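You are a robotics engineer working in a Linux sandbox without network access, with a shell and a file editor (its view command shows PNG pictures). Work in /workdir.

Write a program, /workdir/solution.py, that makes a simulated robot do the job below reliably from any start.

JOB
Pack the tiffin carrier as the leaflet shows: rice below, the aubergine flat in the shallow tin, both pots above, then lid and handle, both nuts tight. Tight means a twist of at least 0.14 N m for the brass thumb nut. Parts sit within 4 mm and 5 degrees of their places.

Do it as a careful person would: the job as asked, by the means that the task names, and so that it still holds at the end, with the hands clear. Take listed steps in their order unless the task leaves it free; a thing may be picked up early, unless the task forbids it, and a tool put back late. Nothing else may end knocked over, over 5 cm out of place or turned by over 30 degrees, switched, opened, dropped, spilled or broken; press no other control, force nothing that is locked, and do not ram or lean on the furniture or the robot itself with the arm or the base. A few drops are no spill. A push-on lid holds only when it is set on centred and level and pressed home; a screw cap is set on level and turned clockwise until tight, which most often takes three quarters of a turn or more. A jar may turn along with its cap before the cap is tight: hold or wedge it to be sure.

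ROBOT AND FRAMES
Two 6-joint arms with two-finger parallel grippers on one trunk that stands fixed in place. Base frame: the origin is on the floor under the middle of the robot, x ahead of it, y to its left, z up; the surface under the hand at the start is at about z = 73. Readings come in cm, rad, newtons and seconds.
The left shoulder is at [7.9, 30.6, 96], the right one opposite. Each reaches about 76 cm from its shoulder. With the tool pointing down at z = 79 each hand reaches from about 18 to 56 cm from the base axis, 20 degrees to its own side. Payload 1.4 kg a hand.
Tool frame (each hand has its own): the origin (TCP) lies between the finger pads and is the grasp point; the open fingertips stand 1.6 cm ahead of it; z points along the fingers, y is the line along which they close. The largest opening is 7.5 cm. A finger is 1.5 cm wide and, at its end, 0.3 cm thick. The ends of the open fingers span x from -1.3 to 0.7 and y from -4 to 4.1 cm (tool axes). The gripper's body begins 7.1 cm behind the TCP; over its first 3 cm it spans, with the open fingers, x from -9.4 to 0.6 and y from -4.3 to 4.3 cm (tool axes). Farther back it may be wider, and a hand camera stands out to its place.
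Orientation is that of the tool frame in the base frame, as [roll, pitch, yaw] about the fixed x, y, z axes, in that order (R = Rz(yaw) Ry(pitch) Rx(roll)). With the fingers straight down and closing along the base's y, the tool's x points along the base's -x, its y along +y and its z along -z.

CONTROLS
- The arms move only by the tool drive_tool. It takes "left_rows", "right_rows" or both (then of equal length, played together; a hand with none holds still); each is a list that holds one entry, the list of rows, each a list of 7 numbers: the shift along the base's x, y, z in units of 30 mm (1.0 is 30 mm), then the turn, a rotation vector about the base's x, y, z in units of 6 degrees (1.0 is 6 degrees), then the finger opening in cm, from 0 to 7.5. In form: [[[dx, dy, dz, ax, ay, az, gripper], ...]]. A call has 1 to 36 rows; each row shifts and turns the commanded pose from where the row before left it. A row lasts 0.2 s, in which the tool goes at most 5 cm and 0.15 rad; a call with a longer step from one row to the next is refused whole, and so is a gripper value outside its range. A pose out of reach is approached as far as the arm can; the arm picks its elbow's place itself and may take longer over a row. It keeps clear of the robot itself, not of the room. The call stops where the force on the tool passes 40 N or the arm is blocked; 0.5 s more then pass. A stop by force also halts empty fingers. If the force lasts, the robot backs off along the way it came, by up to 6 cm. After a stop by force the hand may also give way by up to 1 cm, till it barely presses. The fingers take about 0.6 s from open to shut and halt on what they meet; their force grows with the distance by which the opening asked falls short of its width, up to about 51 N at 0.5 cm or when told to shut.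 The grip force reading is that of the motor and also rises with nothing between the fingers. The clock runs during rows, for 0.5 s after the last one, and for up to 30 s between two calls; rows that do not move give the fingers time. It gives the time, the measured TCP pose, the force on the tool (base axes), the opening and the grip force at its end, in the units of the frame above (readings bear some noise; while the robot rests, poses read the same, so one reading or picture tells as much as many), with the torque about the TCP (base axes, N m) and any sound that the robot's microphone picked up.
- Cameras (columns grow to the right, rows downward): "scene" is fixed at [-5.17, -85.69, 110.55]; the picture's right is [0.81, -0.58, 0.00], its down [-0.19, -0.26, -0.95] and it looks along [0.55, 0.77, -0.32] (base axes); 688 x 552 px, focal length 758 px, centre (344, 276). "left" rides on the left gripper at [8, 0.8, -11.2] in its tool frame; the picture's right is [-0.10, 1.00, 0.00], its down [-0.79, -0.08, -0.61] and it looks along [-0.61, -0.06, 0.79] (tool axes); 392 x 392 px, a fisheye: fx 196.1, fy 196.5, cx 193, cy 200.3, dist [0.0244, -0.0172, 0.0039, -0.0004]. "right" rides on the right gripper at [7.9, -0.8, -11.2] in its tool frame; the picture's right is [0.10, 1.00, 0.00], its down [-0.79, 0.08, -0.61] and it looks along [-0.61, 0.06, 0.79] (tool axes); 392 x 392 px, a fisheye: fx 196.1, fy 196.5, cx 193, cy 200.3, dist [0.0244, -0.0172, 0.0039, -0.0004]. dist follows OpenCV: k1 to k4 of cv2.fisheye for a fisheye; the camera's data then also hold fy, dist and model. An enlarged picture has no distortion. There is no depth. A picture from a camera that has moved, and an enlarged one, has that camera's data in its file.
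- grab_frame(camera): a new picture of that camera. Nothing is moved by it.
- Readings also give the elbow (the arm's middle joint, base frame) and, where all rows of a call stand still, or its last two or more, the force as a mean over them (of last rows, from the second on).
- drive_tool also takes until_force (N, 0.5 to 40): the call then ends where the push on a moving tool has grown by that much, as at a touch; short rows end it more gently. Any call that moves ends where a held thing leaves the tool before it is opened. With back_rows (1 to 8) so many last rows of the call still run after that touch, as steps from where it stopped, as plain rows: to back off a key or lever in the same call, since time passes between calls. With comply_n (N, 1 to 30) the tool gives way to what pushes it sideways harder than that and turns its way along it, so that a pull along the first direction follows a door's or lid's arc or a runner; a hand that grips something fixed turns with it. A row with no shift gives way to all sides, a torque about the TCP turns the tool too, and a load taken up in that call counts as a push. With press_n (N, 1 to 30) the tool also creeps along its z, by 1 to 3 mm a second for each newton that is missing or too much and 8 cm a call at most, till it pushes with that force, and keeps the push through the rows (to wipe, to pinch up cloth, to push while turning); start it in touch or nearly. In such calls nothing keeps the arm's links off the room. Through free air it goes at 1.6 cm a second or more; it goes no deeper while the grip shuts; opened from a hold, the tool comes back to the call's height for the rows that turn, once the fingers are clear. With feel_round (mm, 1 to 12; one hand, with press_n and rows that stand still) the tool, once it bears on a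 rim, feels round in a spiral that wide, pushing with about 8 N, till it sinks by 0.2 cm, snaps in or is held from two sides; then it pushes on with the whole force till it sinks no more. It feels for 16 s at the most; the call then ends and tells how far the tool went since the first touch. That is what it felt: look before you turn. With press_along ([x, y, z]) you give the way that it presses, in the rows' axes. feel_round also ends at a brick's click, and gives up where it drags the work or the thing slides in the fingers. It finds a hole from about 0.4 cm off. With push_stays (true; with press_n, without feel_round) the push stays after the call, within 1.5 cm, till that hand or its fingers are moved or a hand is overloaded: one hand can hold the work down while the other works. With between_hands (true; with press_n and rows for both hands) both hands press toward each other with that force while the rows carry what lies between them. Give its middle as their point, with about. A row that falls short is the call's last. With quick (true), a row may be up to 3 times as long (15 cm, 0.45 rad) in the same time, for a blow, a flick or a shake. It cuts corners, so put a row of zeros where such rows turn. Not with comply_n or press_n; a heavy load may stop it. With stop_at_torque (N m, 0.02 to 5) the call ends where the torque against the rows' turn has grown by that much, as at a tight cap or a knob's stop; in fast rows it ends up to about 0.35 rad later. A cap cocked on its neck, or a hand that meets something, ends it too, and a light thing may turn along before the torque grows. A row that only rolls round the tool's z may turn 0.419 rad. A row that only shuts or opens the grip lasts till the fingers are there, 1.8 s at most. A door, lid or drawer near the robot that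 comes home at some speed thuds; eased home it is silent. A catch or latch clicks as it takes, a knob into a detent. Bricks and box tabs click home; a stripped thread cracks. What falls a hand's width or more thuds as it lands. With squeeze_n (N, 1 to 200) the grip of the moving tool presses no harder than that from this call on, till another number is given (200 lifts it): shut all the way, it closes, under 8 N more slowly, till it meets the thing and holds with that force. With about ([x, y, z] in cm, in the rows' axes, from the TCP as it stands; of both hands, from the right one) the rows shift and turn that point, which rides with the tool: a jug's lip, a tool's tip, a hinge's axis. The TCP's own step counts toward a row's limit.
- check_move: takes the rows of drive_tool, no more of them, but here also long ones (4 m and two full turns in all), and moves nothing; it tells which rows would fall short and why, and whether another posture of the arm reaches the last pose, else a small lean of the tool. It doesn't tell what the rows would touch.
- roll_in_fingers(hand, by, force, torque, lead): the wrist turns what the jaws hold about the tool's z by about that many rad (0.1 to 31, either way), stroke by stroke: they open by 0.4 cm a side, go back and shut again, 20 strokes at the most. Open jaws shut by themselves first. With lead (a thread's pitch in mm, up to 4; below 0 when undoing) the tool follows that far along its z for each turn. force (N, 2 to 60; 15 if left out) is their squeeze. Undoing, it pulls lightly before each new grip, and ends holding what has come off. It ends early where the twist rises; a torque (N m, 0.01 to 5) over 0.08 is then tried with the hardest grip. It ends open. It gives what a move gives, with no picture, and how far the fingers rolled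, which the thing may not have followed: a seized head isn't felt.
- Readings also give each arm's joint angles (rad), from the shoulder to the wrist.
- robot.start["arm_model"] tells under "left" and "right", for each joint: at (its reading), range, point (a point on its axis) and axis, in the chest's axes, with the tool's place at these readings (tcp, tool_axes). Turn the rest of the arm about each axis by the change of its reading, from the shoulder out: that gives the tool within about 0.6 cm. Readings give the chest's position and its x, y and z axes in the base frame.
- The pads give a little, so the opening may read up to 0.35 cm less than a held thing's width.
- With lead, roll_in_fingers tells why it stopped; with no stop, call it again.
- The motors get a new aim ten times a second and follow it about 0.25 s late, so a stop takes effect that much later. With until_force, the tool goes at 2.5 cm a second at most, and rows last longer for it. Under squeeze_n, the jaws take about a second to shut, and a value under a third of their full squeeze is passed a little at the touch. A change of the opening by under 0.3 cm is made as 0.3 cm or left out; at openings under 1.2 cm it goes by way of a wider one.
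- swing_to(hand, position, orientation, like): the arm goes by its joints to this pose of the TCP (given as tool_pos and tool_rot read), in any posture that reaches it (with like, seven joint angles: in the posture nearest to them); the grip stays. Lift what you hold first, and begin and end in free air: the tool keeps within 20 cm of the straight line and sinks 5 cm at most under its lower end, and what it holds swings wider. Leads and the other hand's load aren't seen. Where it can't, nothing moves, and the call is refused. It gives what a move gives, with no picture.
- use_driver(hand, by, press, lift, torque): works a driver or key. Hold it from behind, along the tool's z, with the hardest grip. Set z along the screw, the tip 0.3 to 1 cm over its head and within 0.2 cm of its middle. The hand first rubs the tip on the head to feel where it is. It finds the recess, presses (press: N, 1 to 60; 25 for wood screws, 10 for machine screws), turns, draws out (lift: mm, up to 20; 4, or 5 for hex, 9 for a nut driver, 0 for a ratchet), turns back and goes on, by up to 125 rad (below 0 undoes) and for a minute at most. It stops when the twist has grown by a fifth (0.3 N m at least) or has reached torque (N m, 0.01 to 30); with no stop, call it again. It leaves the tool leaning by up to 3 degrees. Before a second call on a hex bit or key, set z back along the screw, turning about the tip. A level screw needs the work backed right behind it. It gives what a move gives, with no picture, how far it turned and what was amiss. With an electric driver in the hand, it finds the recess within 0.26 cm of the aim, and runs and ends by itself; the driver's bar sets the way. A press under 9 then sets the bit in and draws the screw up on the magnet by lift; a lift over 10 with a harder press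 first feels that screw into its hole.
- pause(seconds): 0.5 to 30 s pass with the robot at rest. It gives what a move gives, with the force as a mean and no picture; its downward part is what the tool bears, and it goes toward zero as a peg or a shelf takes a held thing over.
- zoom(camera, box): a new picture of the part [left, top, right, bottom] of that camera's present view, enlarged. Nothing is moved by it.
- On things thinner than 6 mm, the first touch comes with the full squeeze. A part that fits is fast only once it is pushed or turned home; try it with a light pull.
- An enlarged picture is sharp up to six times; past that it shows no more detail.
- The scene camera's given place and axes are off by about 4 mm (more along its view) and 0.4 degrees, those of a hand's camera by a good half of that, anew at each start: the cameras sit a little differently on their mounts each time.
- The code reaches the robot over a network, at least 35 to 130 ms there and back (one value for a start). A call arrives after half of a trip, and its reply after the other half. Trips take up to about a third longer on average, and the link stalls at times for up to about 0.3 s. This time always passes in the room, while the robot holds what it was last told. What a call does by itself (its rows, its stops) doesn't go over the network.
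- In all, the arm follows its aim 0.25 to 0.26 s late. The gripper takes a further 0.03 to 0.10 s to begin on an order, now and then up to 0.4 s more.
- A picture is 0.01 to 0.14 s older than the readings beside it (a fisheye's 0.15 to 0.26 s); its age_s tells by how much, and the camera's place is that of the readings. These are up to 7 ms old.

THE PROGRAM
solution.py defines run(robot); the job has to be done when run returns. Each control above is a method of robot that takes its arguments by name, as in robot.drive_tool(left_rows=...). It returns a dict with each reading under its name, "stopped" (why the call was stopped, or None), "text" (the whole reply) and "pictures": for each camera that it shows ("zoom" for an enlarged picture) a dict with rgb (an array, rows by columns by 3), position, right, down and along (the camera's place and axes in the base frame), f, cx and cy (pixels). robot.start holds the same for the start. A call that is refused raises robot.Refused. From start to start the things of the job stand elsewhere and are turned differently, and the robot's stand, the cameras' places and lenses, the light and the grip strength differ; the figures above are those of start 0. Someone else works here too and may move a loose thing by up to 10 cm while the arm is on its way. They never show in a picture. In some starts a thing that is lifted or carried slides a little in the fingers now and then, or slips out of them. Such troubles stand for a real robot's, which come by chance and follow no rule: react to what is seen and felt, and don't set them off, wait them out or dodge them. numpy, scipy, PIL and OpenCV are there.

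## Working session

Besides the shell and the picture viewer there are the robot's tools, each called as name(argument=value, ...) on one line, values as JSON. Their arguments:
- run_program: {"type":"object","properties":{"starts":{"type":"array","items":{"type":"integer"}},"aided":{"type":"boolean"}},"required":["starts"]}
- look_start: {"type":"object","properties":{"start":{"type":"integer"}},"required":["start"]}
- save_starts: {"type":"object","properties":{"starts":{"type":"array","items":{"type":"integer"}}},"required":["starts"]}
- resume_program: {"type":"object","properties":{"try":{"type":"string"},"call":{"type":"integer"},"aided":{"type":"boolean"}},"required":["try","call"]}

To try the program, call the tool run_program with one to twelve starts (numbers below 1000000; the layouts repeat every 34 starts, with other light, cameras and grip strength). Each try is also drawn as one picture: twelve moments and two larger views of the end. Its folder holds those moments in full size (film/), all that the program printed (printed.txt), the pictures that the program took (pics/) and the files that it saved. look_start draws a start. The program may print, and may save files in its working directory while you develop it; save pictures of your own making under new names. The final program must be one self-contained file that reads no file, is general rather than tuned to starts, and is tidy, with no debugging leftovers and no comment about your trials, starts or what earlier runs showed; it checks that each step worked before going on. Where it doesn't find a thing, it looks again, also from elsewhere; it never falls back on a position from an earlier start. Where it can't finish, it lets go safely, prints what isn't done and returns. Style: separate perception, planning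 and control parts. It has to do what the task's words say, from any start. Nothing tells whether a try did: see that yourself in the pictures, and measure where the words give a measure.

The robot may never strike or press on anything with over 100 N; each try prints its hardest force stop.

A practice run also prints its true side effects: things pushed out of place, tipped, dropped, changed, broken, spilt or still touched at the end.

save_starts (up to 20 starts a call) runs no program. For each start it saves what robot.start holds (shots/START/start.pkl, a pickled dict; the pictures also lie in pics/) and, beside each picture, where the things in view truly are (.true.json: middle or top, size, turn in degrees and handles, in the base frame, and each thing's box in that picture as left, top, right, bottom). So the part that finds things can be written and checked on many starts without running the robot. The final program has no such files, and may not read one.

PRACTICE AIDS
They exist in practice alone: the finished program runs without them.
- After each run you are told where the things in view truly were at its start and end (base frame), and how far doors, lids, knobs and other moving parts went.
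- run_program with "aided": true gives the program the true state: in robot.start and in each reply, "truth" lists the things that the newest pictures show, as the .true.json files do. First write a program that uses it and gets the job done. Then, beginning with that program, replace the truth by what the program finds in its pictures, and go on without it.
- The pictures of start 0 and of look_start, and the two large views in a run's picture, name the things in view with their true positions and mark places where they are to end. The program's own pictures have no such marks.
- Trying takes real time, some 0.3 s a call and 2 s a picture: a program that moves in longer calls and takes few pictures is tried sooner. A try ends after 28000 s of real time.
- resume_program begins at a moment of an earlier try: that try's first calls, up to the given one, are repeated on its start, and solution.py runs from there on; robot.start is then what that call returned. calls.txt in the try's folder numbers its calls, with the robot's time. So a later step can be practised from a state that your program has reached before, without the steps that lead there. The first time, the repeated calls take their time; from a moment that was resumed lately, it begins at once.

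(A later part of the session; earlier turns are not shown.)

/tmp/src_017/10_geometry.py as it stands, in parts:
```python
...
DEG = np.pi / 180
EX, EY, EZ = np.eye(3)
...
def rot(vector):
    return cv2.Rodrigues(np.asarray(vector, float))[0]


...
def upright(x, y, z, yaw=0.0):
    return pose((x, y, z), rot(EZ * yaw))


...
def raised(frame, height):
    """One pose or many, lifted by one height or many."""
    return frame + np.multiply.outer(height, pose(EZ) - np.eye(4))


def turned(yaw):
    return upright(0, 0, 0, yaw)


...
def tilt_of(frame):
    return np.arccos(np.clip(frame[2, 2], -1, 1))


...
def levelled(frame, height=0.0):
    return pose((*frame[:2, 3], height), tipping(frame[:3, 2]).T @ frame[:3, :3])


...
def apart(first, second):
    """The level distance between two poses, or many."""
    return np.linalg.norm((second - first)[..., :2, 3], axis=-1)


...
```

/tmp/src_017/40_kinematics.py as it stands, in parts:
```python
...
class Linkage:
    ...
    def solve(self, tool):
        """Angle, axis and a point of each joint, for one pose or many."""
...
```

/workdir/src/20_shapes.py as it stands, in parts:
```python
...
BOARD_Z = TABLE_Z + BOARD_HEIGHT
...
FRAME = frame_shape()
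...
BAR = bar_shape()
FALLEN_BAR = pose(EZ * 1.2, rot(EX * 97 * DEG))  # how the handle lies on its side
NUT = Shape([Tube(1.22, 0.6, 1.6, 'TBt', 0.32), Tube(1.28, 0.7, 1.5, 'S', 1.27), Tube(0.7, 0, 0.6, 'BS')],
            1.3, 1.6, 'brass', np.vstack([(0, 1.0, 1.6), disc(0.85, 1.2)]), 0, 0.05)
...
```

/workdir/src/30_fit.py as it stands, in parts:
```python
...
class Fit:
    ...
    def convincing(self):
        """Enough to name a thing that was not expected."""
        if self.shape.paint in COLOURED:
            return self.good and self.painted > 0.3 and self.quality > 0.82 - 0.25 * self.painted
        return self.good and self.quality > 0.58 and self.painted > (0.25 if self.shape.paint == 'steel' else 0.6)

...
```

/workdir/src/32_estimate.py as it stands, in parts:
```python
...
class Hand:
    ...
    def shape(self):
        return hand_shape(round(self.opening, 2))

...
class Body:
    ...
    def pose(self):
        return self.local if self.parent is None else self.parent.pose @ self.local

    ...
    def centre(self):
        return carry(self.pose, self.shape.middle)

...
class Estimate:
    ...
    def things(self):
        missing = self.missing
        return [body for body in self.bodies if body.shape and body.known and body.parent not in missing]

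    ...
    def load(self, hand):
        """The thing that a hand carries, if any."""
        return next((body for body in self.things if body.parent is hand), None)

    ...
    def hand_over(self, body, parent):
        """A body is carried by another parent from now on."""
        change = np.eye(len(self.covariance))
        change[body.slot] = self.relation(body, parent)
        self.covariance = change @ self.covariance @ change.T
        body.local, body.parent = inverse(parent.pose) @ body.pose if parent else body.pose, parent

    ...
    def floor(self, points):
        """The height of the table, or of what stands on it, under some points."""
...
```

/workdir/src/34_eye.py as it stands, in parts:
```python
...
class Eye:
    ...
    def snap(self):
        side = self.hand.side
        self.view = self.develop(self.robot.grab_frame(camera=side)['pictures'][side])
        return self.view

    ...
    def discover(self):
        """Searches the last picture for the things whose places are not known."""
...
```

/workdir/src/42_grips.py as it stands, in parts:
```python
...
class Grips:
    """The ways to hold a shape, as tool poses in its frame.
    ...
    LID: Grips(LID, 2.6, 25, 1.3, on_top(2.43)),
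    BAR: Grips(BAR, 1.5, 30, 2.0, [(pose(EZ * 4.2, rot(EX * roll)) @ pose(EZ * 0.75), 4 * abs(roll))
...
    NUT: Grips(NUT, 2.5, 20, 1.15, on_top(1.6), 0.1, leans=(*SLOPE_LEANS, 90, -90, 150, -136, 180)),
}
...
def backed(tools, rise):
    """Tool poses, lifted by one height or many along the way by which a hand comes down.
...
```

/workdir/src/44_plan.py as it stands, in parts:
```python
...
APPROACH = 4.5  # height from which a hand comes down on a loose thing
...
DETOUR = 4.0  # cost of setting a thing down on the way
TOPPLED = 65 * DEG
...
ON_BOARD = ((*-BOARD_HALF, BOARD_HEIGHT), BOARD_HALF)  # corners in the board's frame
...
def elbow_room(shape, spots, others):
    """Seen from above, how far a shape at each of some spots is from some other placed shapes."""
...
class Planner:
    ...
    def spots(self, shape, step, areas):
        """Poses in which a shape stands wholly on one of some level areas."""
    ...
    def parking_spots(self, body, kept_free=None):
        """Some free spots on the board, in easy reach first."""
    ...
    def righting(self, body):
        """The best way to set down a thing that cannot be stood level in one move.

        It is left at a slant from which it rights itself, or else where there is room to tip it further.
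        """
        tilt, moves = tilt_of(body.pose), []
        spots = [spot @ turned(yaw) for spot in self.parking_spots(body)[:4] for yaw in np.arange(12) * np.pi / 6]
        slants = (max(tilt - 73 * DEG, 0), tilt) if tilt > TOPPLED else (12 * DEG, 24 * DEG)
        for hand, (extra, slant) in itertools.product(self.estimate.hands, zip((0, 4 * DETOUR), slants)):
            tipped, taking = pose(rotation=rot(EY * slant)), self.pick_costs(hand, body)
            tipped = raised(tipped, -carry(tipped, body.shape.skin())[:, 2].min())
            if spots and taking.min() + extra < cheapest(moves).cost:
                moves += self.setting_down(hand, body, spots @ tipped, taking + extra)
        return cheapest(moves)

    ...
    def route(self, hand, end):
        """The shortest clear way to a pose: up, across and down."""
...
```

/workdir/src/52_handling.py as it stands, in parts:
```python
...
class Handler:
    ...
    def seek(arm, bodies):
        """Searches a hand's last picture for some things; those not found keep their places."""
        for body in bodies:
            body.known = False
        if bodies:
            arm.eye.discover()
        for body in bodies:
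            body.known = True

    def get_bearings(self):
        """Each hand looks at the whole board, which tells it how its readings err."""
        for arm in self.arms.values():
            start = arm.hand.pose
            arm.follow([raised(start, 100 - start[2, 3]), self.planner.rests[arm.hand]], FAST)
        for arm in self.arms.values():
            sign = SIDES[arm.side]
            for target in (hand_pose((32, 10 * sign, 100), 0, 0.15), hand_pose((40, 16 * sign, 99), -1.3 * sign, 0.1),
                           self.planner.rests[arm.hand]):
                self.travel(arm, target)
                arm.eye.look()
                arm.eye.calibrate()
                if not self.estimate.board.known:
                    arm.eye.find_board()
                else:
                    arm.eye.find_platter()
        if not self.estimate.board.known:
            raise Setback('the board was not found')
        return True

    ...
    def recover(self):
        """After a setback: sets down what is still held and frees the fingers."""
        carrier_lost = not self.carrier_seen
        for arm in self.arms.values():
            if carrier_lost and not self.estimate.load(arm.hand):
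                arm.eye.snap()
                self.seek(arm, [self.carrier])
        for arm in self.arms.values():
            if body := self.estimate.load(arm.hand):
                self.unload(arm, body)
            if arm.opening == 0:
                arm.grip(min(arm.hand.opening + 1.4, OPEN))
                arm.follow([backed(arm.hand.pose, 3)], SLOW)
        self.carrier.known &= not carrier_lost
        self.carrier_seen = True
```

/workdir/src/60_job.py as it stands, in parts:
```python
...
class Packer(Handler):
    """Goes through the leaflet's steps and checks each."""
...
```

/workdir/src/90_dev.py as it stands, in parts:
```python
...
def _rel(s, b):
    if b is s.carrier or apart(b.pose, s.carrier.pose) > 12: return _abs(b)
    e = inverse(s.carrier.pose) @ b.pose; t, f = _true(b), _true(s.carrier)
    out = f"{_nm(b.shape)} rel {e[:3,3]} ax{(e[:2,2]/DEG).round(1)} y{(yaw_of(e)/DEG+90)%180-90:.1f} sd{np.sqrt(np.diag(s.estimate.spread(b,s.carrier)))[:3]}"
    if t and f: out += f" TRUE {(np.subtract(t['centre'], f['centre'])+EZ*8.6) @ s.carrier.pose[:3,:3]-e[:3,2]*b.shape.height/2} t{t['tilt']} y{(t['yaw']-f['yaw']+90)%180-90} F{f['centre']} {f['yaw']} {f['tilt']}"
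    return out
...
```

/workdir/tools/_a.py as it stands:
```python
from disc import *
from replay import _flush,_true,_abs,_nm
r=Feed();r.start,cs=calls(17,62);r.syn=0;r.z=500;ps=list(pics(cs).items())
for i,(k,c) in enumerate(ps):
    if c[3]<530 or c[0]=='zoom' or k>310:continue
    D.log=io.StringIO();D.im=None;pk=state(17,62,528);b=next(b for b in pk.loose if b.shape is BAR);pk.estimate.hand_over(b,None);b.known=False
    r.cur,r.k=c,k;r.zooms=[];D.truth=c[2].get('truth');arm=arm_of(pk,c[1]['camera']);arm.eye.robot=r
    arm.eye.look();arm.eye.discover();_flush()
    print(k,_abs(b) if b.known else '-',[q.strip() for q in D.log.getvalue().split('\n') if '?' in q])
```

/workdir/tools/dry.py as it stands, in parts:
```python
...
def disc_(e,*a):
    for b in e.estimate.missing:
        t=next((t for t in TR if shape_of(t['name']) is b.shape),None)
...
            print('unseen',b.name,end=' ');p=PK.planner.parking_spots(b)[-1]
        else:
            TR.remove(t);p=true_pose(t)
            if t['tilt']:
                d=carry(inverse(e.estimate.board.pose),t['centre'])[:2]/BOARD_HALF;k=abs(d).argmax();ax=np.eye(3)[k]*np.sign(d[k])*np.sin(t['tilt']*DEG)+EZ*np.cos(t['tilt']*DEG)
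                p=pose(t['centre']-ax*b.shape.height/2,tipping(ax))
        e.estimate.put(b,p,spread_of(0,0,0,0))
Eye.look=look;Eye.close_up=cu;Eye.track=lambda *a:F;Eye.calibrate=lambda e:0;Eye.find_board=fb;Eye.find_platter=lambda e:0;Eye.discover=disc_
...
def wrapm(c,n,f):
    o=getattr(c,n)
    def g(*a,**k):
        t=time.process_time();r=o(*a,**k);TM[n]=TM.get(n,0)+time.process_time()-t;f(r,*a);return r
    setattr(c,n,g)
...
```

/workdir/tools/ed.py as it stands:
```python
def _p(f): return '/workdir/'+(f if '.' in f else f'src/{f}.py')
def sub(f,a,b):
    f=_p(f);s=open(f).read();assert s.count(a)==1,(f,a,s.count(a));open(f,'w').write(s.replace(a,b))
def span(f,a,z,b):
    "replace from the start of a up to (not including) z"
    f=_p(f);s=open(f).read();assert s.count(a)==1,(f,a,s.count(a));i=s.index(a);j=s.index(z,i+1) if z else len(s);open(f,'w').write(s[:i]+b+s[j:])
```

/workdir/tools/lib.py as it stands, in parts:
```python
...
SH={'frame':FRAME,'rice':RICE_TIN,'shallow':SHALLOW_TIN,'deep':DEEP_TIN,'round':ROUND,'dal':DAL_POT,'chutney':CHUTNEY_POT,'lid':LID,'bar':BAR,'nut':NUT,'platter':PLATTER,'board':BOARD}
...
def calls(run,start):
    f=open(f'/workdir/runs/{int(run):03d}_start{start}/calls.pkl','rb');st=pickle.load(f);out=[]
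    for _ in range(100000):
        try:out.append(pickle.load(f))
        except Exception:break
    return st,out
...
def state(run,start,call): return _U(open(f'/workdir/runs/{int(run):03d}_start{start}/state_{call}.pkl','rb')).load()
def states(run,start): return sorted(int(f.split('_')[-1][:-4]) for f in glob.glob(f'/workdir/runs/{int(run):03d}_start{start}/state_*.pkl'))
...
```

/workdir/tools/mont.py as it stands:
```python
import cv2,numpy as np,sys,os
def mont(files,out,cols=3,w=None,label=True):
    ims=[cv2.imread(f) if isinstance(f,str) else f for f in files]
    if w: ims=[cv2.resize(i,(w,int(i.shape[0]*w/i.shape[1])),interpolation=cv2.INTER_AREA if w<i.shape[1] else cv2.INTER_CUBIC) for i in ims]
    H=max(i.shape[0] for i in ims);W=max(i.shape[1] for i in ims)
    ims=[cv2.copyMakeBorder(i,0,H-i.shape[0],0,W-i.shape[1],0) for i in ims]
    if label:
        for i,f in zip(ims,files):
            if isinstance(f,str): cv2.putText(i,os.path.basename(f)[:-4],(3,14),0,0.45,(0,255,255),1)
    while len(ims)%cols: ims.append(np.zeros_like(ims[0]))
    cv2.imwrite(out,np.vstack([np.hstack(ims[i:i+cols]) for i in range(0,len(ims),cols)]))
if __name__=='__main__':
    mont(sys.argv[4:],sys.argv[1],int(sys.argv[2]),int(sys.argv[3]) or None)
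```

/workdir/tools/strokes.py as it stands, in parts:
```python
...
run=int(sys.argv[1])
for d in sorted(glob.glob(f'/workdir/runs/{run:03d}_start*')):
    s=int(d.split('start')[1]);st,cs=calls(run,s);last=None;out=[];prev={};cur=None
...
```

```bash
cd /workdir; timeout 400 python3 tools/_a.py | cut -c1-150
```

```text
240 - ['p501 ?bar 45v100p64', 'p502 ?bar! 10v89p99', 'p503 ?bar! 14v100p45']
242 - ['p504 ?bar 49v100p88', 'p505 ?bar! 10v81p100']
246 - []
249 - ['p506 ?bar 54v100p43', 'p507 ?bar! 20s14v100p72']
250 - ['p508 ?bar! 37v91p59', 'p509 ?bar! 26v100p100']
254 - ['p510 ?bar! 16v100p100', 'p511 ?bar! 11v100p75']
255 - ['p512 ?bar! 24v100p88', 'p513 ?bar! 10v80p71', 'p514 ?bar! 12v88p52']
258 - ['p515 ?bar! 10v65p100']
262 - ['p516 ?bar 56v100p39']
263 - ['p517 ?bar! 34v100p55', 'p518 ?bar! 25v100p100', 'p519 ?bar! 11v86p61']
267 - ['p520 ?bar! 27v100p99']
272 - ['p521 ?bar! 17v100p99']
273 - ['p522 ?bar! 14v100p92', 'p523 ?bar! 26v100p72', 'p524 ?bar! 42v53p100']
274 - []
275 - ['p525 ?bar 57v100p45']
276 - ['p526 ?bar! 12v100p83']
279 - ['p527 ?bar! 30v100p100']
282 - ['p528 ?bar! 16v100p100', 'p529 ?bar! 12v100p73']
283 - ['p530 ?bar 54v100p50']
286 - ['p531 ?bar 58v100p73', 'p532 ?bar! 21v74p99', 'p533 ?bar! 31v100p100']
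290 - ['p534 ?bar 65v87p50']
293 - ['p535 ?bar 59v100p32']
294 - ['p536 ?bar 53v100p85']
298 - ['p538 ?bar! 15v100p100', 'p539 ?bar! 9v100p75']
299 - ['p540 ?bar 49s10v39p100']
301 - []
304 - ['p541 ?bar 56v100p44', 'p542 ?bar! 35s22v100p87']
305 - ['p543 ?bar! 7v76p94', 'p544 ?bar! 25v100p91']
310 - ['p545 ?bar! 22v100p100']
```

```bash
cd /workdir; cat > tools/_e.py <<'E'
from ed import *
sub('30_fit',"self.painted > 0.6 and self.quality > 0.58","self.quality > 0.58 and self.painted > (0.25 if self.shape.paint == 'steel' else 0.6)")
sub('tools/dry.py',"""        if t is None:
""","""        if b.touched: p=levelled(b.pose,e.estimate.floor([b.centre])[0])
        elif t is None:
""")
sub('tools/dry.py',"""def wrapm(""","""_pack=Packer.pack
def pack(s,sh,g):
    b=[b for b in s.loose if b.shape is sh][0]
    if os.environ.get('FALL') and sh is BAR and not b.touched:
        sp=s.planner.parking_spots(b);b.touched=True;b.local=sp[n%len(sp)]@turned(np.pi*(n%2))@FALLEN_BAR;print('FALL',b.centre.round(),round(s.planner.righting(b).cost,1),end=' ')
    return _pack(s,sh,g)
Packer.pack=pack
def wrapm(""")
E
python3 tools/_e.py; cat tools/dsum; (FALL=1 timeout 560 python3 tools/dry.py 0 1 2 3 4 5 6 7 > /tmp/d0.txt 2>&1 & FALL=1 timeout 560 python3 tools/dry.py 28 8 9 10 11 12 13 14 > /tmp/d1.txt 2>&1; wait); cat /tmp/d0.txt /tmp/d1.txt | sed -E 's/ site.*lid:/ lid:/; s/The carrier is packed.*//' | cut -c1-600
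```

```text
#!/usr/bin/env python3
import re,sys
for q in re.split(r'(?<=\dp) *\n',open('/tmp/d0.txt').read()+open('/tmp/d1.txt').read()):
    q=q.replace('\n',' ').replace('dal :','dal:').replace('The carrier is packed, and both nuts are tight.','OK')
    q=re.sub(r'site \([^)]*\) \[[^]]*\] ','',q)
    q=re.sub(r'\w+:[lr]-?\d+/([\d.]+) (?!>)',lambda m:m[0] if float(m[1])>6 else '',q)
    print(re.sub(r'/0.0 >','>',re.sub(r' \d+c \d+p','',q))[:400],end='; ')
0 lid:r11/1.4 FALL [33.  4. 75.] inf NOGRIP handle [33.   6.7 75.4] [ 0.   -0.99 -0.12] [('left', array([inf, inf, inf, inf, inf, inf, inf, inf, inf, inf, inf]), array([inf, inf, inf, 0.6, inf, 0.2, inf, 0.1, inf, inf, inf])), ('right', array([inf, inf, inf, inf, inf, inf, inf, inf, inf, inf, inf]), array([0.9, 0.9, 0.8, 0.9, 0.8, 1.2, 0.9, 2.3, 0.3, 0.4, 0.3]))]
| 345s 167c 195p 
1 lid:r11/0.0 > fram:l33/0.0 > rice:l33/2.7 shal:l33/2.2 aube:l44/5.7 aube:l11/0.0 > NOWAY right [(array([ 26. , -34. ,  99.5]), 59, 35, array([-0.49, -0.31,  1.81,  1.62, -0.61, -1.52]), np.float64(0.16)), (array([35.1, 14.1, 80.6]), -60, 0, array([0.91, 1.13, 0.54, 1.47, 0.  , 1.96]), np.float64(0.1))]
| 214s 97c 97p 
2 lid:r11/1.4 FALL [35. 13. 75.] inf NOGRIP handle [32.51 11.45 75.4 ] [ 0.86  0.5  -0.12] [('left', array([inf, inf, inf, inf, inf, inf, inf, inf, inf, inf, inf]), array([inf, inf, inf, 0.4, inf, 0.2, inf, 0.1, inf, inf, inf])), ('right', array([inf, inf, inf, inf, inf, inf, inf, inf, inf, inf, inf]), array([0.6, 0.5, 0.5, 0.4, 0.4, 0.4, 0.4, 0.4, 0.3, 0.3, 0.4]))]
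| 387s 179c 203p 
3 lid:r11/1.4 FALL [40. 20. 75.] inf NOGRIP handle [42.01 21.45 75.4 ] [-0.86 -0.5  -0.12] [('left', array([inf, inf, inf, inf, inf, inf, inf, inf, inf, inf, inf]), array([inf, inf, inf, 0.3, inf, 0.2, inf, 0.1, inf, inf, inf])), ('right', array([inf, inf, inf, inf, inf, inf, inf, inf, inf, inf, inf]), array([0.8, 0.6, 0.5, 0.5, 0.4, 0.4, 0.4, 0.4, 0.3, 0.3, 0.4]))]
| 405s 192c 211p 
4 lid:r11/1.6 hand:r22/1.2 nut:r11/1.7 nut:r22/2.2 
| 802s 391c 300p 
5 lid:r22/1.6 hand:l0/1.4 nut:r11/1.7 nut:r33/2.5 
| 826s 401c 303p 
6 lid:r22/1.6 hand:r22/1.4 nut:r11/1.7 nut:r22/2.1 
| 799s 392c 300p 
7 lid:r11/1.4 FALL [39. 16. 75.] inf NOGRIP handle [41.31 17.35 75.4 ] [-0.86 -0.5  -0.12] [('left', array([inf, inf, inf, inf, inf, inf, inf, inf, inf, inf, inf]), array([inf, inf, inf, 0.3, inf, 0.2, inf, 0.1, inf, inf, inf])), ('right', array([inf, inf, inf, inf, inf, inf, inf, inf, inf, inf, inf]), array([0.7, 0.6, 0.5, 0.5, 0.4, 0.4, 0.4, 0.4, 0.3, 0.3, 0.4]))]
| 381s 178c 203p 
28 lid:l11/1.5 FALL [ 33. -10.  75.] inf NOGRIP handle [33.2 -7.7 75.4] [ 0.   -0.99 -0.12] [('left', array([inf, inf, inf, inf, inf, inf, inf, inf, inf, inf, inf]), array([0.9, 0.9, 0.8, 0.8, 0.7, 0.9, 0.7, 1.2, 0.3, 0.3, 0.3])), ('right', array([inf, inf, inf, inf, inf, inf, inf, inf, inf, inf, inf]), array([inf, inf, inf, 0.3, inf, 0.2, inf, 0.1, inf, inf, inf]))]
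| 355s 169c 195p 
8 lid:r11/1.5 FALL [33. 24. 75.] inf NOGRIP handle [33.  26.2 75.4] [ 0.   -0.99 -0.12] [('left', array([inf, inf, inf, inf, inf, inf, inf, inf, inf, inf, inf]), array([inf, 1.1, inf, 0.3, inf, 0.2, inf, 0.1, inf, inf, inf])), ('right', array([inf, inf, inf, inf, inf, inf, inf, inf, inf, inf, inf]), array([0.7, 0.6, 0.5, 0.5, 0.4, 0.4, 0.4, 0.4, 0.3, 0.3, 0.4]))]
| 382s 179c 203p 
9 lid:r11/1.4 hand:r0/1.2 nut:r11/1.6 nut:r11/1.8 
| 810s 397c 299p 
10 lid:r11/1.6 hand:l11/1.5 nut:r11/1.7 nut:r22/2.3 
| 805s 394c 301p 
11 lid:r22/1.6 hand:l0/1.4 nut:r11/1.7 nut:r33/2.6 
| 850s 416c 312p 
12 lid:r11/1.5 FALL [ 36. -27.  75.] inf NOGRIP handle [ 33.5 -26.8  75.4] [ 0.99 -0.   -0.12] [('left', array([inf, inf, inf, inf, inf, inf, inf, inf, inf, inf, inf]), array([1.1, 1. , 0.7, 0.7, 0.6, 0.6, 0.5, 0.6, 0.3, 0.3, 0.4])), ('right', array([inf, inf, inf, inf, inf, inf, inf, inf, inf, inf, inf]), array([inf, 0.6, inf, 0.3, inf, 0.2, inf, 0.1, inf, 1.3, inf]))]
| 344s 165c 194p 
13 lid:r11/1.4 FALL [ 34. -35.  75.] inf NOGRIP handle [ 34.95 -37.29  75.4 ] [-0.5   0.86 -0.12] [('left', array([inf, inf, inf, inf, inf, inf, inf, inf, inf, inf, inf]), array([inf, 0.9, inf, 0.3, inf, 0.2, inf, 0.1, inf, inf, inf])), ('right', array([inf, inf, inf, inf, inf, inf, inf, inf, inf, inf, inf]), array([0.7, 0.6, 0.5, 0.5, 0.5, 0.5, 0.4, 0.5, 0.3, 0.3, 0.4]))]
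| 385s 180c 203p 
14 lid:l11/1.5 FALL [29. -3. 75.] inf NOGRIP handle [26.81 -3.95 75.4 ] [ 0.86  0.5  -0.12] [('left', array([inf, inf, inf, inf, inf, inf, inf, inf, inf, inf, inf]), array([1.4, 1.5, 1.1, 1.3, 1. , 1.4, 1. , 2.1, 0.3, 0.3, 0.3])), ('right', array([inf, inf, inf, inf, inf, inf, inf, inf, inf, inf, inf]), array([inf, inf, inf, 0.4, inf, 0.2, inf, 0.1, inf, inf, inf]))]
| 394s 190c 211p 
```

```bash
cd /workdir; cat > tools/_e.py <<'E'
from ed import *
span('42_grips','''    BAR: Grips(BAR''','''    NUT: Grips''','''    BAR: Grips(BAR, 1.5, 30, 2.0, [(pose(EZ * 4.2, rot(EX * roll)) @ pose(EZ * (1.5 if abs(roll) > 1 else 0.8)),
                                    4 * abs(roll)) for roll in np.radians([0, 15, -15, 30, -30, 86, -86, 97, -97])]),
''')
sub('tools/dry.py',"and not b.touched:","and not hasattr(b,'fell'):")
sub('tools/dry.py',"b.touched=True;","b.touched=b.fell=True;")
E
python3 tools/_e.py; (GO=1 FALL=1 timeout 560 python3 tools/dry.py 0 1 2 3 4  > /tmp/d0.txt 2>&1 & FALL=1 timeout 560 python3 tools/dry.py 28 8 12 13 14 > /tmp/d1.txt 2>&1; wait); cat /tmp/d0.txt /tmp/d1.txt | sed -E 's/ site.*lid:/ lid:/; s/The carrier is packed.*//' | cut -c1-420
```

```text
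0 lid:r11/1.4 FALL [33.  4. 75.] inf Trying again: no grip suits the handle
hand:r0/1.6 nut:r11/1.8 nut:r11/1.9 
| 773s 382c 294p 
1 lid:r11/0.0 > fram:l33/0.0 > rice:l33/2.7 shal:l33/2.2 aube:l44/5.7 aube:l11/0.0 > Trying again: there is no clear way
aube:r44/7.4 aube:l22/0.0 > aube:r22/3.6 deep:r22/2.6 dal :r33/4.1 chut:r0/2.3 lid:r11/1.4 FALL [42. 21. 75.] 25.5 hand:l-3/0.0 > hand:r0/2.3 nut:r11/1.8 nut:r0/1.8 
| 899s 438c 326p 
2 lid:r11/1.4 FALL [35. 13. 75.] 12.0 hand:l-5/0.0 > hand:l22/1.4 nut:r11/1.6 nut:r11/1.6 
| 855s 410c 308p 
3 lid:r11/1.4 FALL [40. 20. 75.] 11.0 hand:l-5/0.0 > hand:l22/1.3 nut:r0/1.8 nut:r11/1.9 
| 865s 422c 316p 
4 lid:r11/1.6 FALL [ 44. -20.  75.] 11.0 hand:r-5/0.0 > hand:r32/3.1 nut:r11/1.7 nut:r22/2.2 
| 832s 405c 307p 
28 lid:l11/1.5 FALL [ 33. -10.  75.] 35.5 hand:r1/0.0 > NOWAY right [(array([ 43.5, -14.9,  86. ]), -99, -23, array([-0.06,  1.05,  1.34,  1.72, -1.33,  1.76]), np.float64(0.06)), (array([ 34. , -16. ,  99.5]), 30, 15, array([ 0.46,  0.08,  1.43,  1.37, -0.02, -0.06]), np.float64(0.41))]
| 388s 184c 202p 
8 lid:r11/1.5 FALL [33. 24. 75.] 32.9 hand:l1/0.0 > hand:l22/1.3 nut:r90/0.0 > nut:l11/1.6 nut:r11/1.8 
| 886s 427c 317p 
12 lid:r11/1.5 FALL [ 36. -27.  75.] 11.7 hand:r-4/0.0 > hand:r22/1.2 nut:r0/1.8 nut:r22/2.3 
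| 816s 395c 298p 
13 lid:r11/1.4 FALL [ 34. -35.  75.] 27.2 hand:r-3/0.0 NOWAY right [(array([ 32.5, -33.9,  78.5]), 30, 22, array([-0.2 ,  0.18,  2.26,  0.4 , -0.25, -0.68]), np.float64(0.55)), (array([40.8, 11.5, 84.7]), -67, -66, array([ 0.56,  1.12,  1.  ,  0.77, -1.16,  1.97]), np.float64(0.09))]
| 396s 186c 207p 
14 lid:l11/1.5 FALL [29. -3. 75.] 66.1 hand:r3/0.0 > hand:r22/1.6 nut:r11/1.7 nut:r33/2.8 
| 868s 422c 316p 
```

```bash
cd /workdir; cat > tools/_e.py <<'E'
from ed import *
span('44_plan','''        spots = [spot @ turned(yaw) for spot in self.parking_spots(body)[:4]''','''            tipped, taking =''','''        spots = [spot @ turned(yaw) for spot in self.parking_spots(body) for yaw in np.arange(12) * np.pi / 6]
        slants = (tilt - np.radians([73, 60, 0])).clip(0) if tilt > TOPPLED else (12 * DEG, 24 * DEG)
        for (extra, slant), hand in itertools.product(zip((0, 3 * DETOUR, 6 * DETOUR), slants), self.estimate.hands):
''')
E
python3 tools/_e.py; cat > tools/_a.py <<'E'
from lib import *
rng=np.random.default_rng(0)
for s in map(int,sys.argv[1:]):
    for c in states(17,s):
        pk=state(17,s,c)
        if len(pk.packed)==9:break
    pl=pk.planner;b=pk.loose[0];b.shape=b.kind=BAR
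    for k in range(2):
        for h in pl.rests:h.pose=pl.rests[h];h.opening=3.5
        b.parent=None;b.local=upright(30,0,BOARD_Z);sp=pl.spots(BAR,3,[ON_BOARD]);sp=sp[elbow_room(BAR,sp,[(FRAME,pk.carrier.pose)])>4.5]
        b.local=sp[rng.integers(len(sp))]@turned(np.pi*k)@FALLEN_BAR;t=time.time();m=pl.righting(b)
        print(s,b.centre.round(),f'cost {m.cost:.1f} {time.time()-t:.0f}s',end=' ')
        if np.isfinite(m.cost):
            h=m.hand;print(h.side,m.goal[:2,3].round(),round(tilt_of(m.goal)/DEG),end=' ');a=b.pose@m.grip;z=m.goal@m.grip
            r=[pl.route(h,backed(a,APPROACH)) is not None];h.pose=a;pk.estimate.hand_over(b,h);h.pose=backed(a,2.5);h.opening=1.5
            r+=[pl.route(h,raised(z,2)) is not None];h.pose=backed(z,APPROACH);b.known=False;b.parent=None;h.opening=3.5
            r+=[pl.route(h,pl.rests[h]) is not None];b.known=True;print(r,h.linkage.solve(z)[0],end='')
        print(flush=True)
E
(timeout 400 python3 tools/_a.py 62 37 44 48 > /tmp/o1.txt 2>&1 & timeout 400 python3 tools/_a.py 58 74 85 86 >/tmp/o2.txt 2>&1; wait); cat /tmp/o1.txt /tmp/o2.txt
```

```text
62 [27. -7. 75.] cost 23.1 4s left [ 42. -21.] 37 [True, True, False] [-1.04  1.12  1.49 -1.02 -0.25  0.91]
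62 [ 44. -17.  75.] cost 11.0 2s right [33. -7.] 24 [True, True, True] [ 0.18  0.96  2.07 -0.88 -1.34  1.42]
37 [41. 40. 75.] cost 11.1 1s left [36. 10.] 24 [True, True, True] [-0.09  0.9   2.11 -0.84  1.2  -1.39]
37 [53. 21. 75.] cost 11.0 1s left [43. 30.] 24 [True, True, True] [-0.49  0.9   2.03 -0.7  -1.23  1.33]
44 [58. -2. 75.] cost 11.3 1s right [ 38. -49.] 24 [True, True, True] [-0.06  0.95  2.03 -0.78  1.22 -1.36]
44 [ 43. -32.  75.] cost 10.8 1s right [ 43. -26.] 24 [True, True, True] [-0.37  0.99  1.95 -0.79 -1.34  1.42]
48 [32. 39. 75.] cost 61.4 1s left [33. 20.] 24 [True, True, True] [0.27 1.   1.66 1.18 1.39 0.3 ]
48 [26. 26. 75.] cost 34.0 3s left [44. 30.] 24 [True, True, True] [ 0.42  0.8   2.29 -1.01  1.28  1.66]
58 [38. 32. 75.] cost 11.3 1s left [37. 26.] 24 [True, True, True] [-0.67  1.08  1.48  1.3  -1.4  -0.3 ]
58 [58. -5. 75.] cost 11.3 2s right [45. 27.] 24 [True, True, True] [ 0.78  1.49  0.63 -0.31 -0.56  1.83]
74 [49. 23. 75.] cost 9.8 1s left [ 42. -27.] 24 [True, True, True] [-1.2   1.46  0.84 -0.78 -0.97 -1.09]
74 [58. -5. 75.] cost 10.9 2s right [ 41. -12.] 24 [True, True, True] [ 0.03  0.92  1.91 -0.58 -1.24  1.31]
85 [54.  1. 75.] cost 11.5 2s right [ 34. -49.] 24 [True, True, True] [-0.05  0.93  2.19 -0.91  1.22 -1.35]
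85 [36. 38. 75.] cost inf 0s 
86 [51. 13. 75.] cost 10.9 2s left [42.  9.] 24 [True, True, True] [-0.1   0.95  1.88 -0.68  1.19 -1.42]
86 [42. 24. 75.] cost inf 0s 
```

```bash
cd /workdir; cat > tools/_e.py <<'E'
from ed import *
span('52_handling','''        """Searches a hand's last picture for some things; those''','''    def get_bearings''','''        """Searches a hand's last picture for some things. Gives those not found, which keep their places."""
        for body in bodies:
            body.known = False
        if bodies:
            arm.eye.discover()
        unseen = [body for body in bodies if not body.known]
        for body in unseen:
            body.known = True
        return unseen

''')
span('52_handling','''        """After a setback: sets down''','''        for arm in self.arms.values():
            if body := ''','''        """After a setback: checks on the frame, sets down what is still held and frees the fingers."""
        carrier, lost = self.carrier, not self.carrier_seen
        jostled = carrier.loaded and any(apart(hand.pose, carrier.pose) < 10 for hand in self.arms)
        for arm in self.arms.values():
            if (lost or jostled) and not self.estimate.load(arm.hand):
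                arm.eye.snap()
                lost &= bool(self.seek(arm, [carrier]))
''')
sub('52_handling','self.carrier.known &= not carrier_lost','carrier.known &= not lost')
E
python3 tools/_e.py; W=150 tools/lg 17 76 408 460 | cut -c1-330;  W=150 tools/lg 17 85 535 590 | cut -c1-330
```

```text
[c411 p209] obs dal rel [3.04 .13 13.91] ax[.7 -.4] y-44.5 TRUE [2.88 .19 13.8] t1 y-6.0 F[37.0, 6.0, 82.8] -90.0 0; s(0.08) .22/0.9 .13/1.0 .12/1.2 .13/1.2 .12/1.2 .06/1.1
[c419 p212] obs dal rel [3.05 .06 13.63] ax[.4 -.7] y-44.3 TRUE [2.9 .1 13.6] t1 y-6.0 F[37.0, 6.0, 82.8] -90.0 0; s(0.05) .16/1.1 .08/1.2 .06/1.2 .02/1.3
[c426 p215] obs dal rel [3.12 .03 9.59] ax[.4 -.8] y-44.3 TRUE [3.01 .02 9.5] t1 y-6.0 F[37.0, 6.0, 82.8] -90.0 0; s(0.1) .29/1.1 .07/1.0
[c428 p215] release dal rel [2.99 -.09 8.76] ax[.1 -.6] y-44.4 ; open6.3
[c433 p218] obs dal rel [2.9 -.3 8.89] ax[-.9 5.2] y-44.3 TRUE [3.05 -.36 8.8] t7 y-6.0 F[37.0, 6.0, 82.8] -90.0 0
[c433 p218] SETBACK the dal pot does not sit right
[c433 p218] STEP g []
[c433 p218] PICK dal pot left [36.5 8.6 86.1] hd-90 ln-1 room0.65 cost4.2; open6.6; went right [26. -22. 99.5] hd70 ln55 room0.53 off [.45 .01]; went left [36.2 8.6 90.6] hd-90 ln-1 room0.49 off [.2 .02]; s(0.5) .19/1.1
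[c440 p221] confirm dal [36.6 8.5 84.7] t6 err[-.6 -.5 .] T7; s(0.5) .89/1.4 .04/1.3
[c443 p223] confirm dal [36.6 8.5 84.7] t6 err[-.6 -.5 .] T7; s(0.15) .18/1.7 .15/0.4 .07/0.4; s(0.08) .17/0.2 .08/0.2; grip left .0 -> 5.51 15.2
[c449 p223] SET DOWN dal pot [35.79 27.22 74.07]; went left [35.9 27.3 79.1] hd-76 ln-0 room0.92 off [.51 .02]
[c452 p225] obs dal [36. 27.3 78.3] t1 err[-.2 -.6 -.1] T2; s(0.25) .90/1.2 .11/1.2
[c454 p225] release dal [35.8 27.3 75.8] t1 err[-.4 -.6 -2.6] T2; open7.5
[c458 p227] confirm dal [35.8 27.3 75.8] t0 err[-.1 -.6 -.1] T0
[c458 p227] STEP g []
[c458 p227] PICK dal pot left [35.7 27.5 77.1] hd-75 ln-0 room0.90 cost2.3; open7.5; went left [35.7 27.5 81.6] hd-75 ln-0 room0.86 off [.1 .]; s(0.5) .09/0.3

[c535 p244] obs chutney rel [3.06 .82 18.56] ax[-.7 -1.3] y-29.7 TRUE [3.16 .84 18.49] t1 y63.0 F[29.5, -3.8, 82.8] -29.0 0; s(0.3) .61/1.5 .25/0.6; s(0.15) 2.06/0.6 .09/0.7
[c540 p247] obs chutney rel [2.94 .3 14.27] ax[-.6 -.7] y-30.2 TRUE [2.99 .28 14.2] t1 y62.0 F[29.5, -3.8, 82.8] -29.0 0; s(0.08) .34/0.9 .15/0.8 .06/0.9
[c545 p250] obs chutney rel [2.96 .3 13.47] ax[-.7 -.8] y-30.2 TRUE [2.98 .28 13.4] t1 y62.0 F[29.5, -3.8, 82.8] -29.0 0; s(0.05) .09/1.1 .07/0.9 .12/1.0 .09/1.0 .08/1.1 .07/1.0
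[c555 p253] obs chutney rel [2.93 .34 9.71] ax[-.7 -.6] y-30.3 TRUE [3.01 .41 9.6] t1 y62.0 F[29.5, -3.8, 82.8] -29.0 0; s(0.1) .32/1.0 .05/0.9
[c557 p253] release chutney rel [3.02 .29 8.68] ax[-.9 -.5] y-30.3 ; open6.4
[c562 p256] obs chutney rel [2.9 -.18 8.77] ax[-.3 -.5] y-30.5 TRUE [2.92 -.1 8.7] t1 y62.0 F[29.5, -3.8, 82.8] -29.0 0
[c562 p256] SETBACK the chutney pot does not sit right
[c562 p256] STEP g []
[c562 p256] PICK chutney pot right [28.1 -1.6 86.] hd-29 ln-0 room0.54 cost2.7; open6.5; went right [28.1 -1.6 90.5] hd-29 ln-0 room0.37 off [.31 .01]; s(0.5) .17/0.8
[c566 p258] confirm chutney [28.3 -1.7 84.7] t0 err[1.3 .6 .1] T1; s(0.5) 1.07/0.8 .06/0.6
[c569 p260] confirm chutney [28.3 -1.7 84.7] t0 err[1.3 .6 .1] T1; s(0.15) .16/0.6 .09/1.0; s(0.08) .06/0.9; grip right .0 -> 5.59 14.2
[c573 p260] INSERT chutney pot right [27.8 -1.9 85.8] hd-29 ln-0 room0.55
[c576 p263] obs chutney rel [2.79 -.32 9.34] ax[2.3 -.6] y-30.4 TRUE [2.85 -.32 9.2] t1 y62.0 F[29.5, -3.8, 82.8] -29.0 0; s(0.15) 2.55/2.4 .25/0.6 .03/0.5
[c581 p266] obs chutney rel [3.09 .27 14.34] ax[-.3 -.5] y-30.7 TRUE [3.19 .27 14.2] t2 y62.0 F[29.5, -3.8, 82.8] -29.0 0; s(0.08) .43/0.6 .19/0.6 .10/0.8 .07/0.7
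[c587 p269] obs chutney rel [2.89 .35 13.55] ax[-.7 -.8] y-30.6 TRUE [2.93 .36 13.4] t2 y62.0 F[29.5, -3.8, 82.8] -29.0 0; s(0.05) .10/1.1 .13/1.0 .07/1.1 .08/1.1 .06/1.1 .08/1.2 .06/1.1
```

```bash
cd /workdir; cat > tools/end.py <<'E'
# end.py RUN: last true places of the parts in the frame (aided runs)
from lib import *
run=int(sys.argv[1])
for d in sorted(glob.glob(f'/workdir/runs/{run:03d}_start*')):
    s=int(d.split('start')[1]);st,cs=calls(run,s);last={}
    for i,(n,k,r) in enumerate(cs):
        T=r.get('truth') or [];T=T['things'] if isinstance(T,dict) else T
        f=[t for t in T if 'frame' in t['name']]
        for key in ('rice','shallow','round','deep','dal','chutney','lid','bar','nut'):
            ts=[t for t in T if key in t['name'].split()]
            if f and len(ts)>={'round':3,'nut':2}.get(key,1):last[key]=(i,f[0],ts)
    out=[]
    for key,(i,f,ts) in last.items():
        for t in ts:
            p=np.subtract(t['centre'],f['centre'])@rot(EZ*f['yaw']*DEG)+EZ*(8.6-SH[key].height/2)
            out.append(f"{key[:2]}({p[0]:.1f},{p[1]:.1f},{p[2]:.1f}"+(f" t{t['tilt']}" if t['tilt'] else '')+')')
    print(s,len(cs),min(v[0] for v in last.values()),' '.join(sorted(out)).replace('-0.0','0').replace('0.0','0'))
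E
timeout 400 python3 tools/end.py 17; python3 - <<'E'
import json
j=json.load(open('/workdir/shots/0/pics/'+[f for f in __import__('os').listdir('/workdir/shots/0/pics') if 'scene' in f and 'true' in f][0]))
print(type(j), list(j)[:8] if isinstance(j,dict) else '')
T=j['things'] if isinstance(j,dict) else j
for t in T[:30]: print({k:v for k,v in t.items() if k not in('box',)} if 'frame' in t['name'] or 'dal' in t['name'] else t['name'])
E
```

```text
37 912 911 ba(0.2,0.1,15.2) ch(3.0,0.1,8.7) da(-2.8,-0.1,8.7) de(-0.1,0.1,8.3) li(-0.1,0.1,12.5) nu(-7.3,0,15.7) nu(7.4,0,15.7) ri(0.1,0.1,0.5) ro(-0.2,3.1,5.7) ro(-2.9,-1.6,5.8) ro(2.7,-1.5,5.7) sh(-0.1,-0.1,5.3)
44 874 873 ba(0,0.1,15.2) ch(2.9,0,8.7) da(-3.1,0,8.7) de(0,0.1,8.3) li(-0.1,0.2,12.5) nu(-7.4,0,15.7) nu(7.4,0,15.7) ri(0,0,0.5) ro(-2.7,-1.7,5.8) ro(0,2.9,5.7) ro(2.6,-1.5,5.8) sh(0,-0.1,5.3)
47 1288 1277 ba(14.7,-1.8,9.3 t28) ch(3.0,0.8,8.7) da(-2.4,2.3,8.7) de(-0.1,0.1,8.3) li(-0.2,0,12.5) nu(-19.8,19.6,-1.2) nu(7.3,0,15.8) ri(0,0,0.5) ro(-1.7,-2.4,5.7) ro(1.2,3.1,5.7) ro(3.2,-1.4,5.7) sh(0,0,5.3)
48 956 629 ba(0,0,15.2) ch(-3.1,0.3,8.7) da(3.2,0.2,8.7) de(-0.1,0.1,8.3) li(-0.1,0.2,12.5) nu(-7.4,0,15.7) nu(7.4,-0.1,15.7) ri(0.1,-0.1,0.5) ro(-2.7,1.5,5.7) ro(0.1,-2.9,5.7) ro(2.7,1.7,5.7) sh(0.1,0.1,5.3)
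58 1159 1158 ba(0.2,0,15.2) ch(3.0,0,8.7) da(-2.5,0,8.7) de(0,0.2,8.3) li(0,0.3,12.5) nu(-7.4,0,15.7) nu(7.4,0,15.7) ri(-0.1,0.1,0.5) ro(-2.6,-1.6,5.7) ro(0.1,3.1,5.7) ro(2.7,-1.5,5.7) sh(0.1,0,5.3)
62 704 703 ba(1.4,-13.9,-1.5 t97) ch(-3.1,0,8.7) da(3.0,0.1,8.7) de(0,0,8.3) li(-0.1,0,12.5) nu(25.3,-5.6,0) nu(35.4,5.9,0) ri(0.1,0,0.5) ro(0,-3.2,5.7) ro(-2.7,1.7,5.7) ro(3.0,1.6,5.7) sh(0,0.1,5.3)
74 908 821 ba(0.2,-0.1,15.2 t1) ch(2.6,-0.1,8.7 t1) da(-2.8,-1.3,8.7 t1) de(-0.1,0,8.3 t1) li(-0.1,0,12.5 t1) nu(-7.4,0,15.7) nu(7.4,0,15.7) ri(0,-0.1,0.5) ro(-0.3,2.9,5.7) ro(-2.8,-1.5,5.7) ro(2.7,-1.5,5.7) sh(0,-0.1,5.3)
76 1121 1090 ba(-0.1,-0.1,15.2) ch(3.2,0,8.7) da(-2.2,0.6,8.7) de(0.1,0.2,8.3) li(0.1,0.2,12.5) nu(2.1,-15.8,0) nu(7.4,0.1,16.2) ri(-0.1,0.1,0.5) ro(-2.5,-1.4,5.7) ro(1.3,3.3,5.7) ro(3.2,-1.5,5.7) sh(0.1,-0.1,5.3)
85 953 952 ba(-0.2,-0.1,15.2) ch(-3.0,0.1,8.7) da(2.9,0.1,8.7) de(0,-0.1,8.3) li(0,-0.1,12.5) nu(-7.4,0,15.7) nu(7.4,0.1,15.7) ri(0,0.1,0.5) ro(-2.7,1.4,5.7) ro(0,-3.0,5.7) ro(2.8,1.5,5.7) sh(0,0.1,5.3)
86 988 987 ba(0.2,0.1,15.2) ch(3.1,0.4,8.7) da(-2.8,0.4,8.7) de(0,0.1,8.3) li(0,0.2,12.5) nu(-7.4,0.1,15.7) nu(7.4,-0.1,15.7) ri(0.1,0.1,0.5) ro(-2.9,-1.1,5.8) ro(0.2,3.3,5.7) ro(2.4,-1.5,5.7) sh(-0.1,0,5.3)
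90 887 886 ba(0.1,0,15.2) ch(3.0,0.1,8.7) da(-2.7,0.2,8.7) de(0.1,0,8.3) li(0,-0.1,12.5) nu(-7.3,0,15.7) nu(7.4,0.1,15.7) ri(0,0.1,0.5) ro(-0.1,3.3,5.7) ro(-2.6,-1.5,5.7) ro(2.8,-1.3,5.7) sh(0,0,5.3)
98 906 905 ba(-0.1,0,15.2) ch(3.0,0.1,8.7) da(-2.8,0.3,8.7) de(0,0.1,8.3) li(0,0.2,12.5) nu(-7.4,0,15.7) nu(7.4,0.1,15.7) ri(-0.1,0,0.5) ro(0,3.1,5.7) ro(-2.6,-1.5,5.7) ro(2.8,-1.2,5.7) sh(0,0.1,5.3)
<class 'dict'> ['time_s', 'things']
{'name': 'tiffin frame', 'centre': [46.3, -7.0, 82.8], 'size': [17.2, 13.2, 17.2], 'yaw': -90.0, 'tilt': 0, 'foot_top_z': [74.2, 91.4]}
rice tin
shallow tin
deep tin
golden aubergine round
golden aubergine round
golden aubergine round
{'name': 'dal pot', 'centre': [50.5, -45.2, 75.9], 'size': [5.6, 5.6, 3.4], 'yaw': -111.0, 'tilt': 0, 'foot_top_z': [74.2, 77.6]}
chutney pot
tiffin lid
handle bar
brass thumb nut
brass thumb nut
long platter
green styling board
red towel
```

```bash
cd /workdir; cat > tools/tq.py <<'E'
import re,glob,sys
for d in sorted(glob.glob(f'/workdir/runs/{int(sys.argv[1]):03d}_start*')):
    L=open(d+'/log.txt').read()
    for part in L.split('STEP screw_down')[1:]:
        part=part.split('STEP pack')[0];S=re.findall(r'sw(-?[\d.]+) T(-?[\d.]+) y(-?\d+) z[\d.]+ F(-?\d+)',part)
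        if not S:continue
        tot=0;last=None;out=[];fr=[]
        for a,t,y,f in S:
            a=float(a);rel=int(y)-int(f);dl=0 if last is None else (last-rel+90)%360-90
            if last is None:dl=a*57.3
            tot+=dl;last=rel
            if 0<a<.1:out.append(f'{float(t)*100:.0f}'+(f'({dl:.0f})' if dl else ''))
            elif a>0:fr.append(float(t))
            elif out:out.append('|')
        print(d.split('start')[1],f'{tot/360:.2f} idle{sorted(fr)[len(fr)//2]:.2f}',' '.join(out)[-150:])
E
python3 tools/tq.py 17
```

```text
37 6.01 idle0.05 11(1) 23 24(2) 26(2) 27(3) 28(3)
37 6.02 idle0.05 32(1) 27(3) 32(1) 41
44 6.00 idle0.06 20(1) 25(2) 30(3) 30(2)
44 6.00 idle0.06 25(2) 25(2) 26(3) 31(2) 28(2)
47 5.02 idle0.06 3) 4(3) 11(2) 8(3) 8(3) | | 7(1) 6(2) 9(2) 9(3) 9(3) 11(3) 6(2) 8(3) 5(2) 13(3) 9(1) 9(3) 8(2) 10(3) 11(2) 14(3) 10(3) 13(2) 7(3) 3(2) 5(3) 10(3) 9(4)
48 6.00 idle0.06 23(1) 26(2) 25(3) 27(3) 32(2) 33(1)
48 5.99 idle0.06 30(1) 31(2)
58 5.99 idle0.06 14(10) 12(2) 12(2) 8(3) 1(-30) 4 2 3 0 1 4 1 1 2 4 -1 1 -1 3 1 4 3 1 1 1 4 1 2 -2 4 0 0 2 5 4 6 5 2 2 3 5 | | | -12 2(1) 14 20(2) 21(3) 28(2) 34(2)
58 6.01 idle0.05 26(1) 24(3) 27(3) 31(2) 49(2)
74 6.00 idle0.05 ) 4(4) 5(2) 5(3) 7(3) 5(2) 3(3) 1(3) 5(3) 7(3) 5(3) 9(3) 3(2) 4(3) 2(3) 6(3) 6(2) 5(2) 3(2) 6(3) 4(3) 3(3) 5(2) 7(2) 6(3) 4(2) | | | | | | 28(1) 27(3)
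74 6.01 idle0.05 26(1) 23(2) 30(3) 31(3)
76 1.10 idle0.08 
85 6.01 idle0.07 32(1) 28(3) 35(1) 34
85 6.04 idle0.06 25(1) 25(2) 29(2) 31(3)
86 5.97 idle0.05 17 9 17
86 5.99 idle0.06 27(1) 27(3) 29(3) 55(1)
90 5.99 idle0.05 31 28(2)
90 6.00 idle0.05 30(1) 29(3)
98 6.00 idle0.05 28(2) 32(2)
98 6.00 idle0.06 30(1) 30(3)
```

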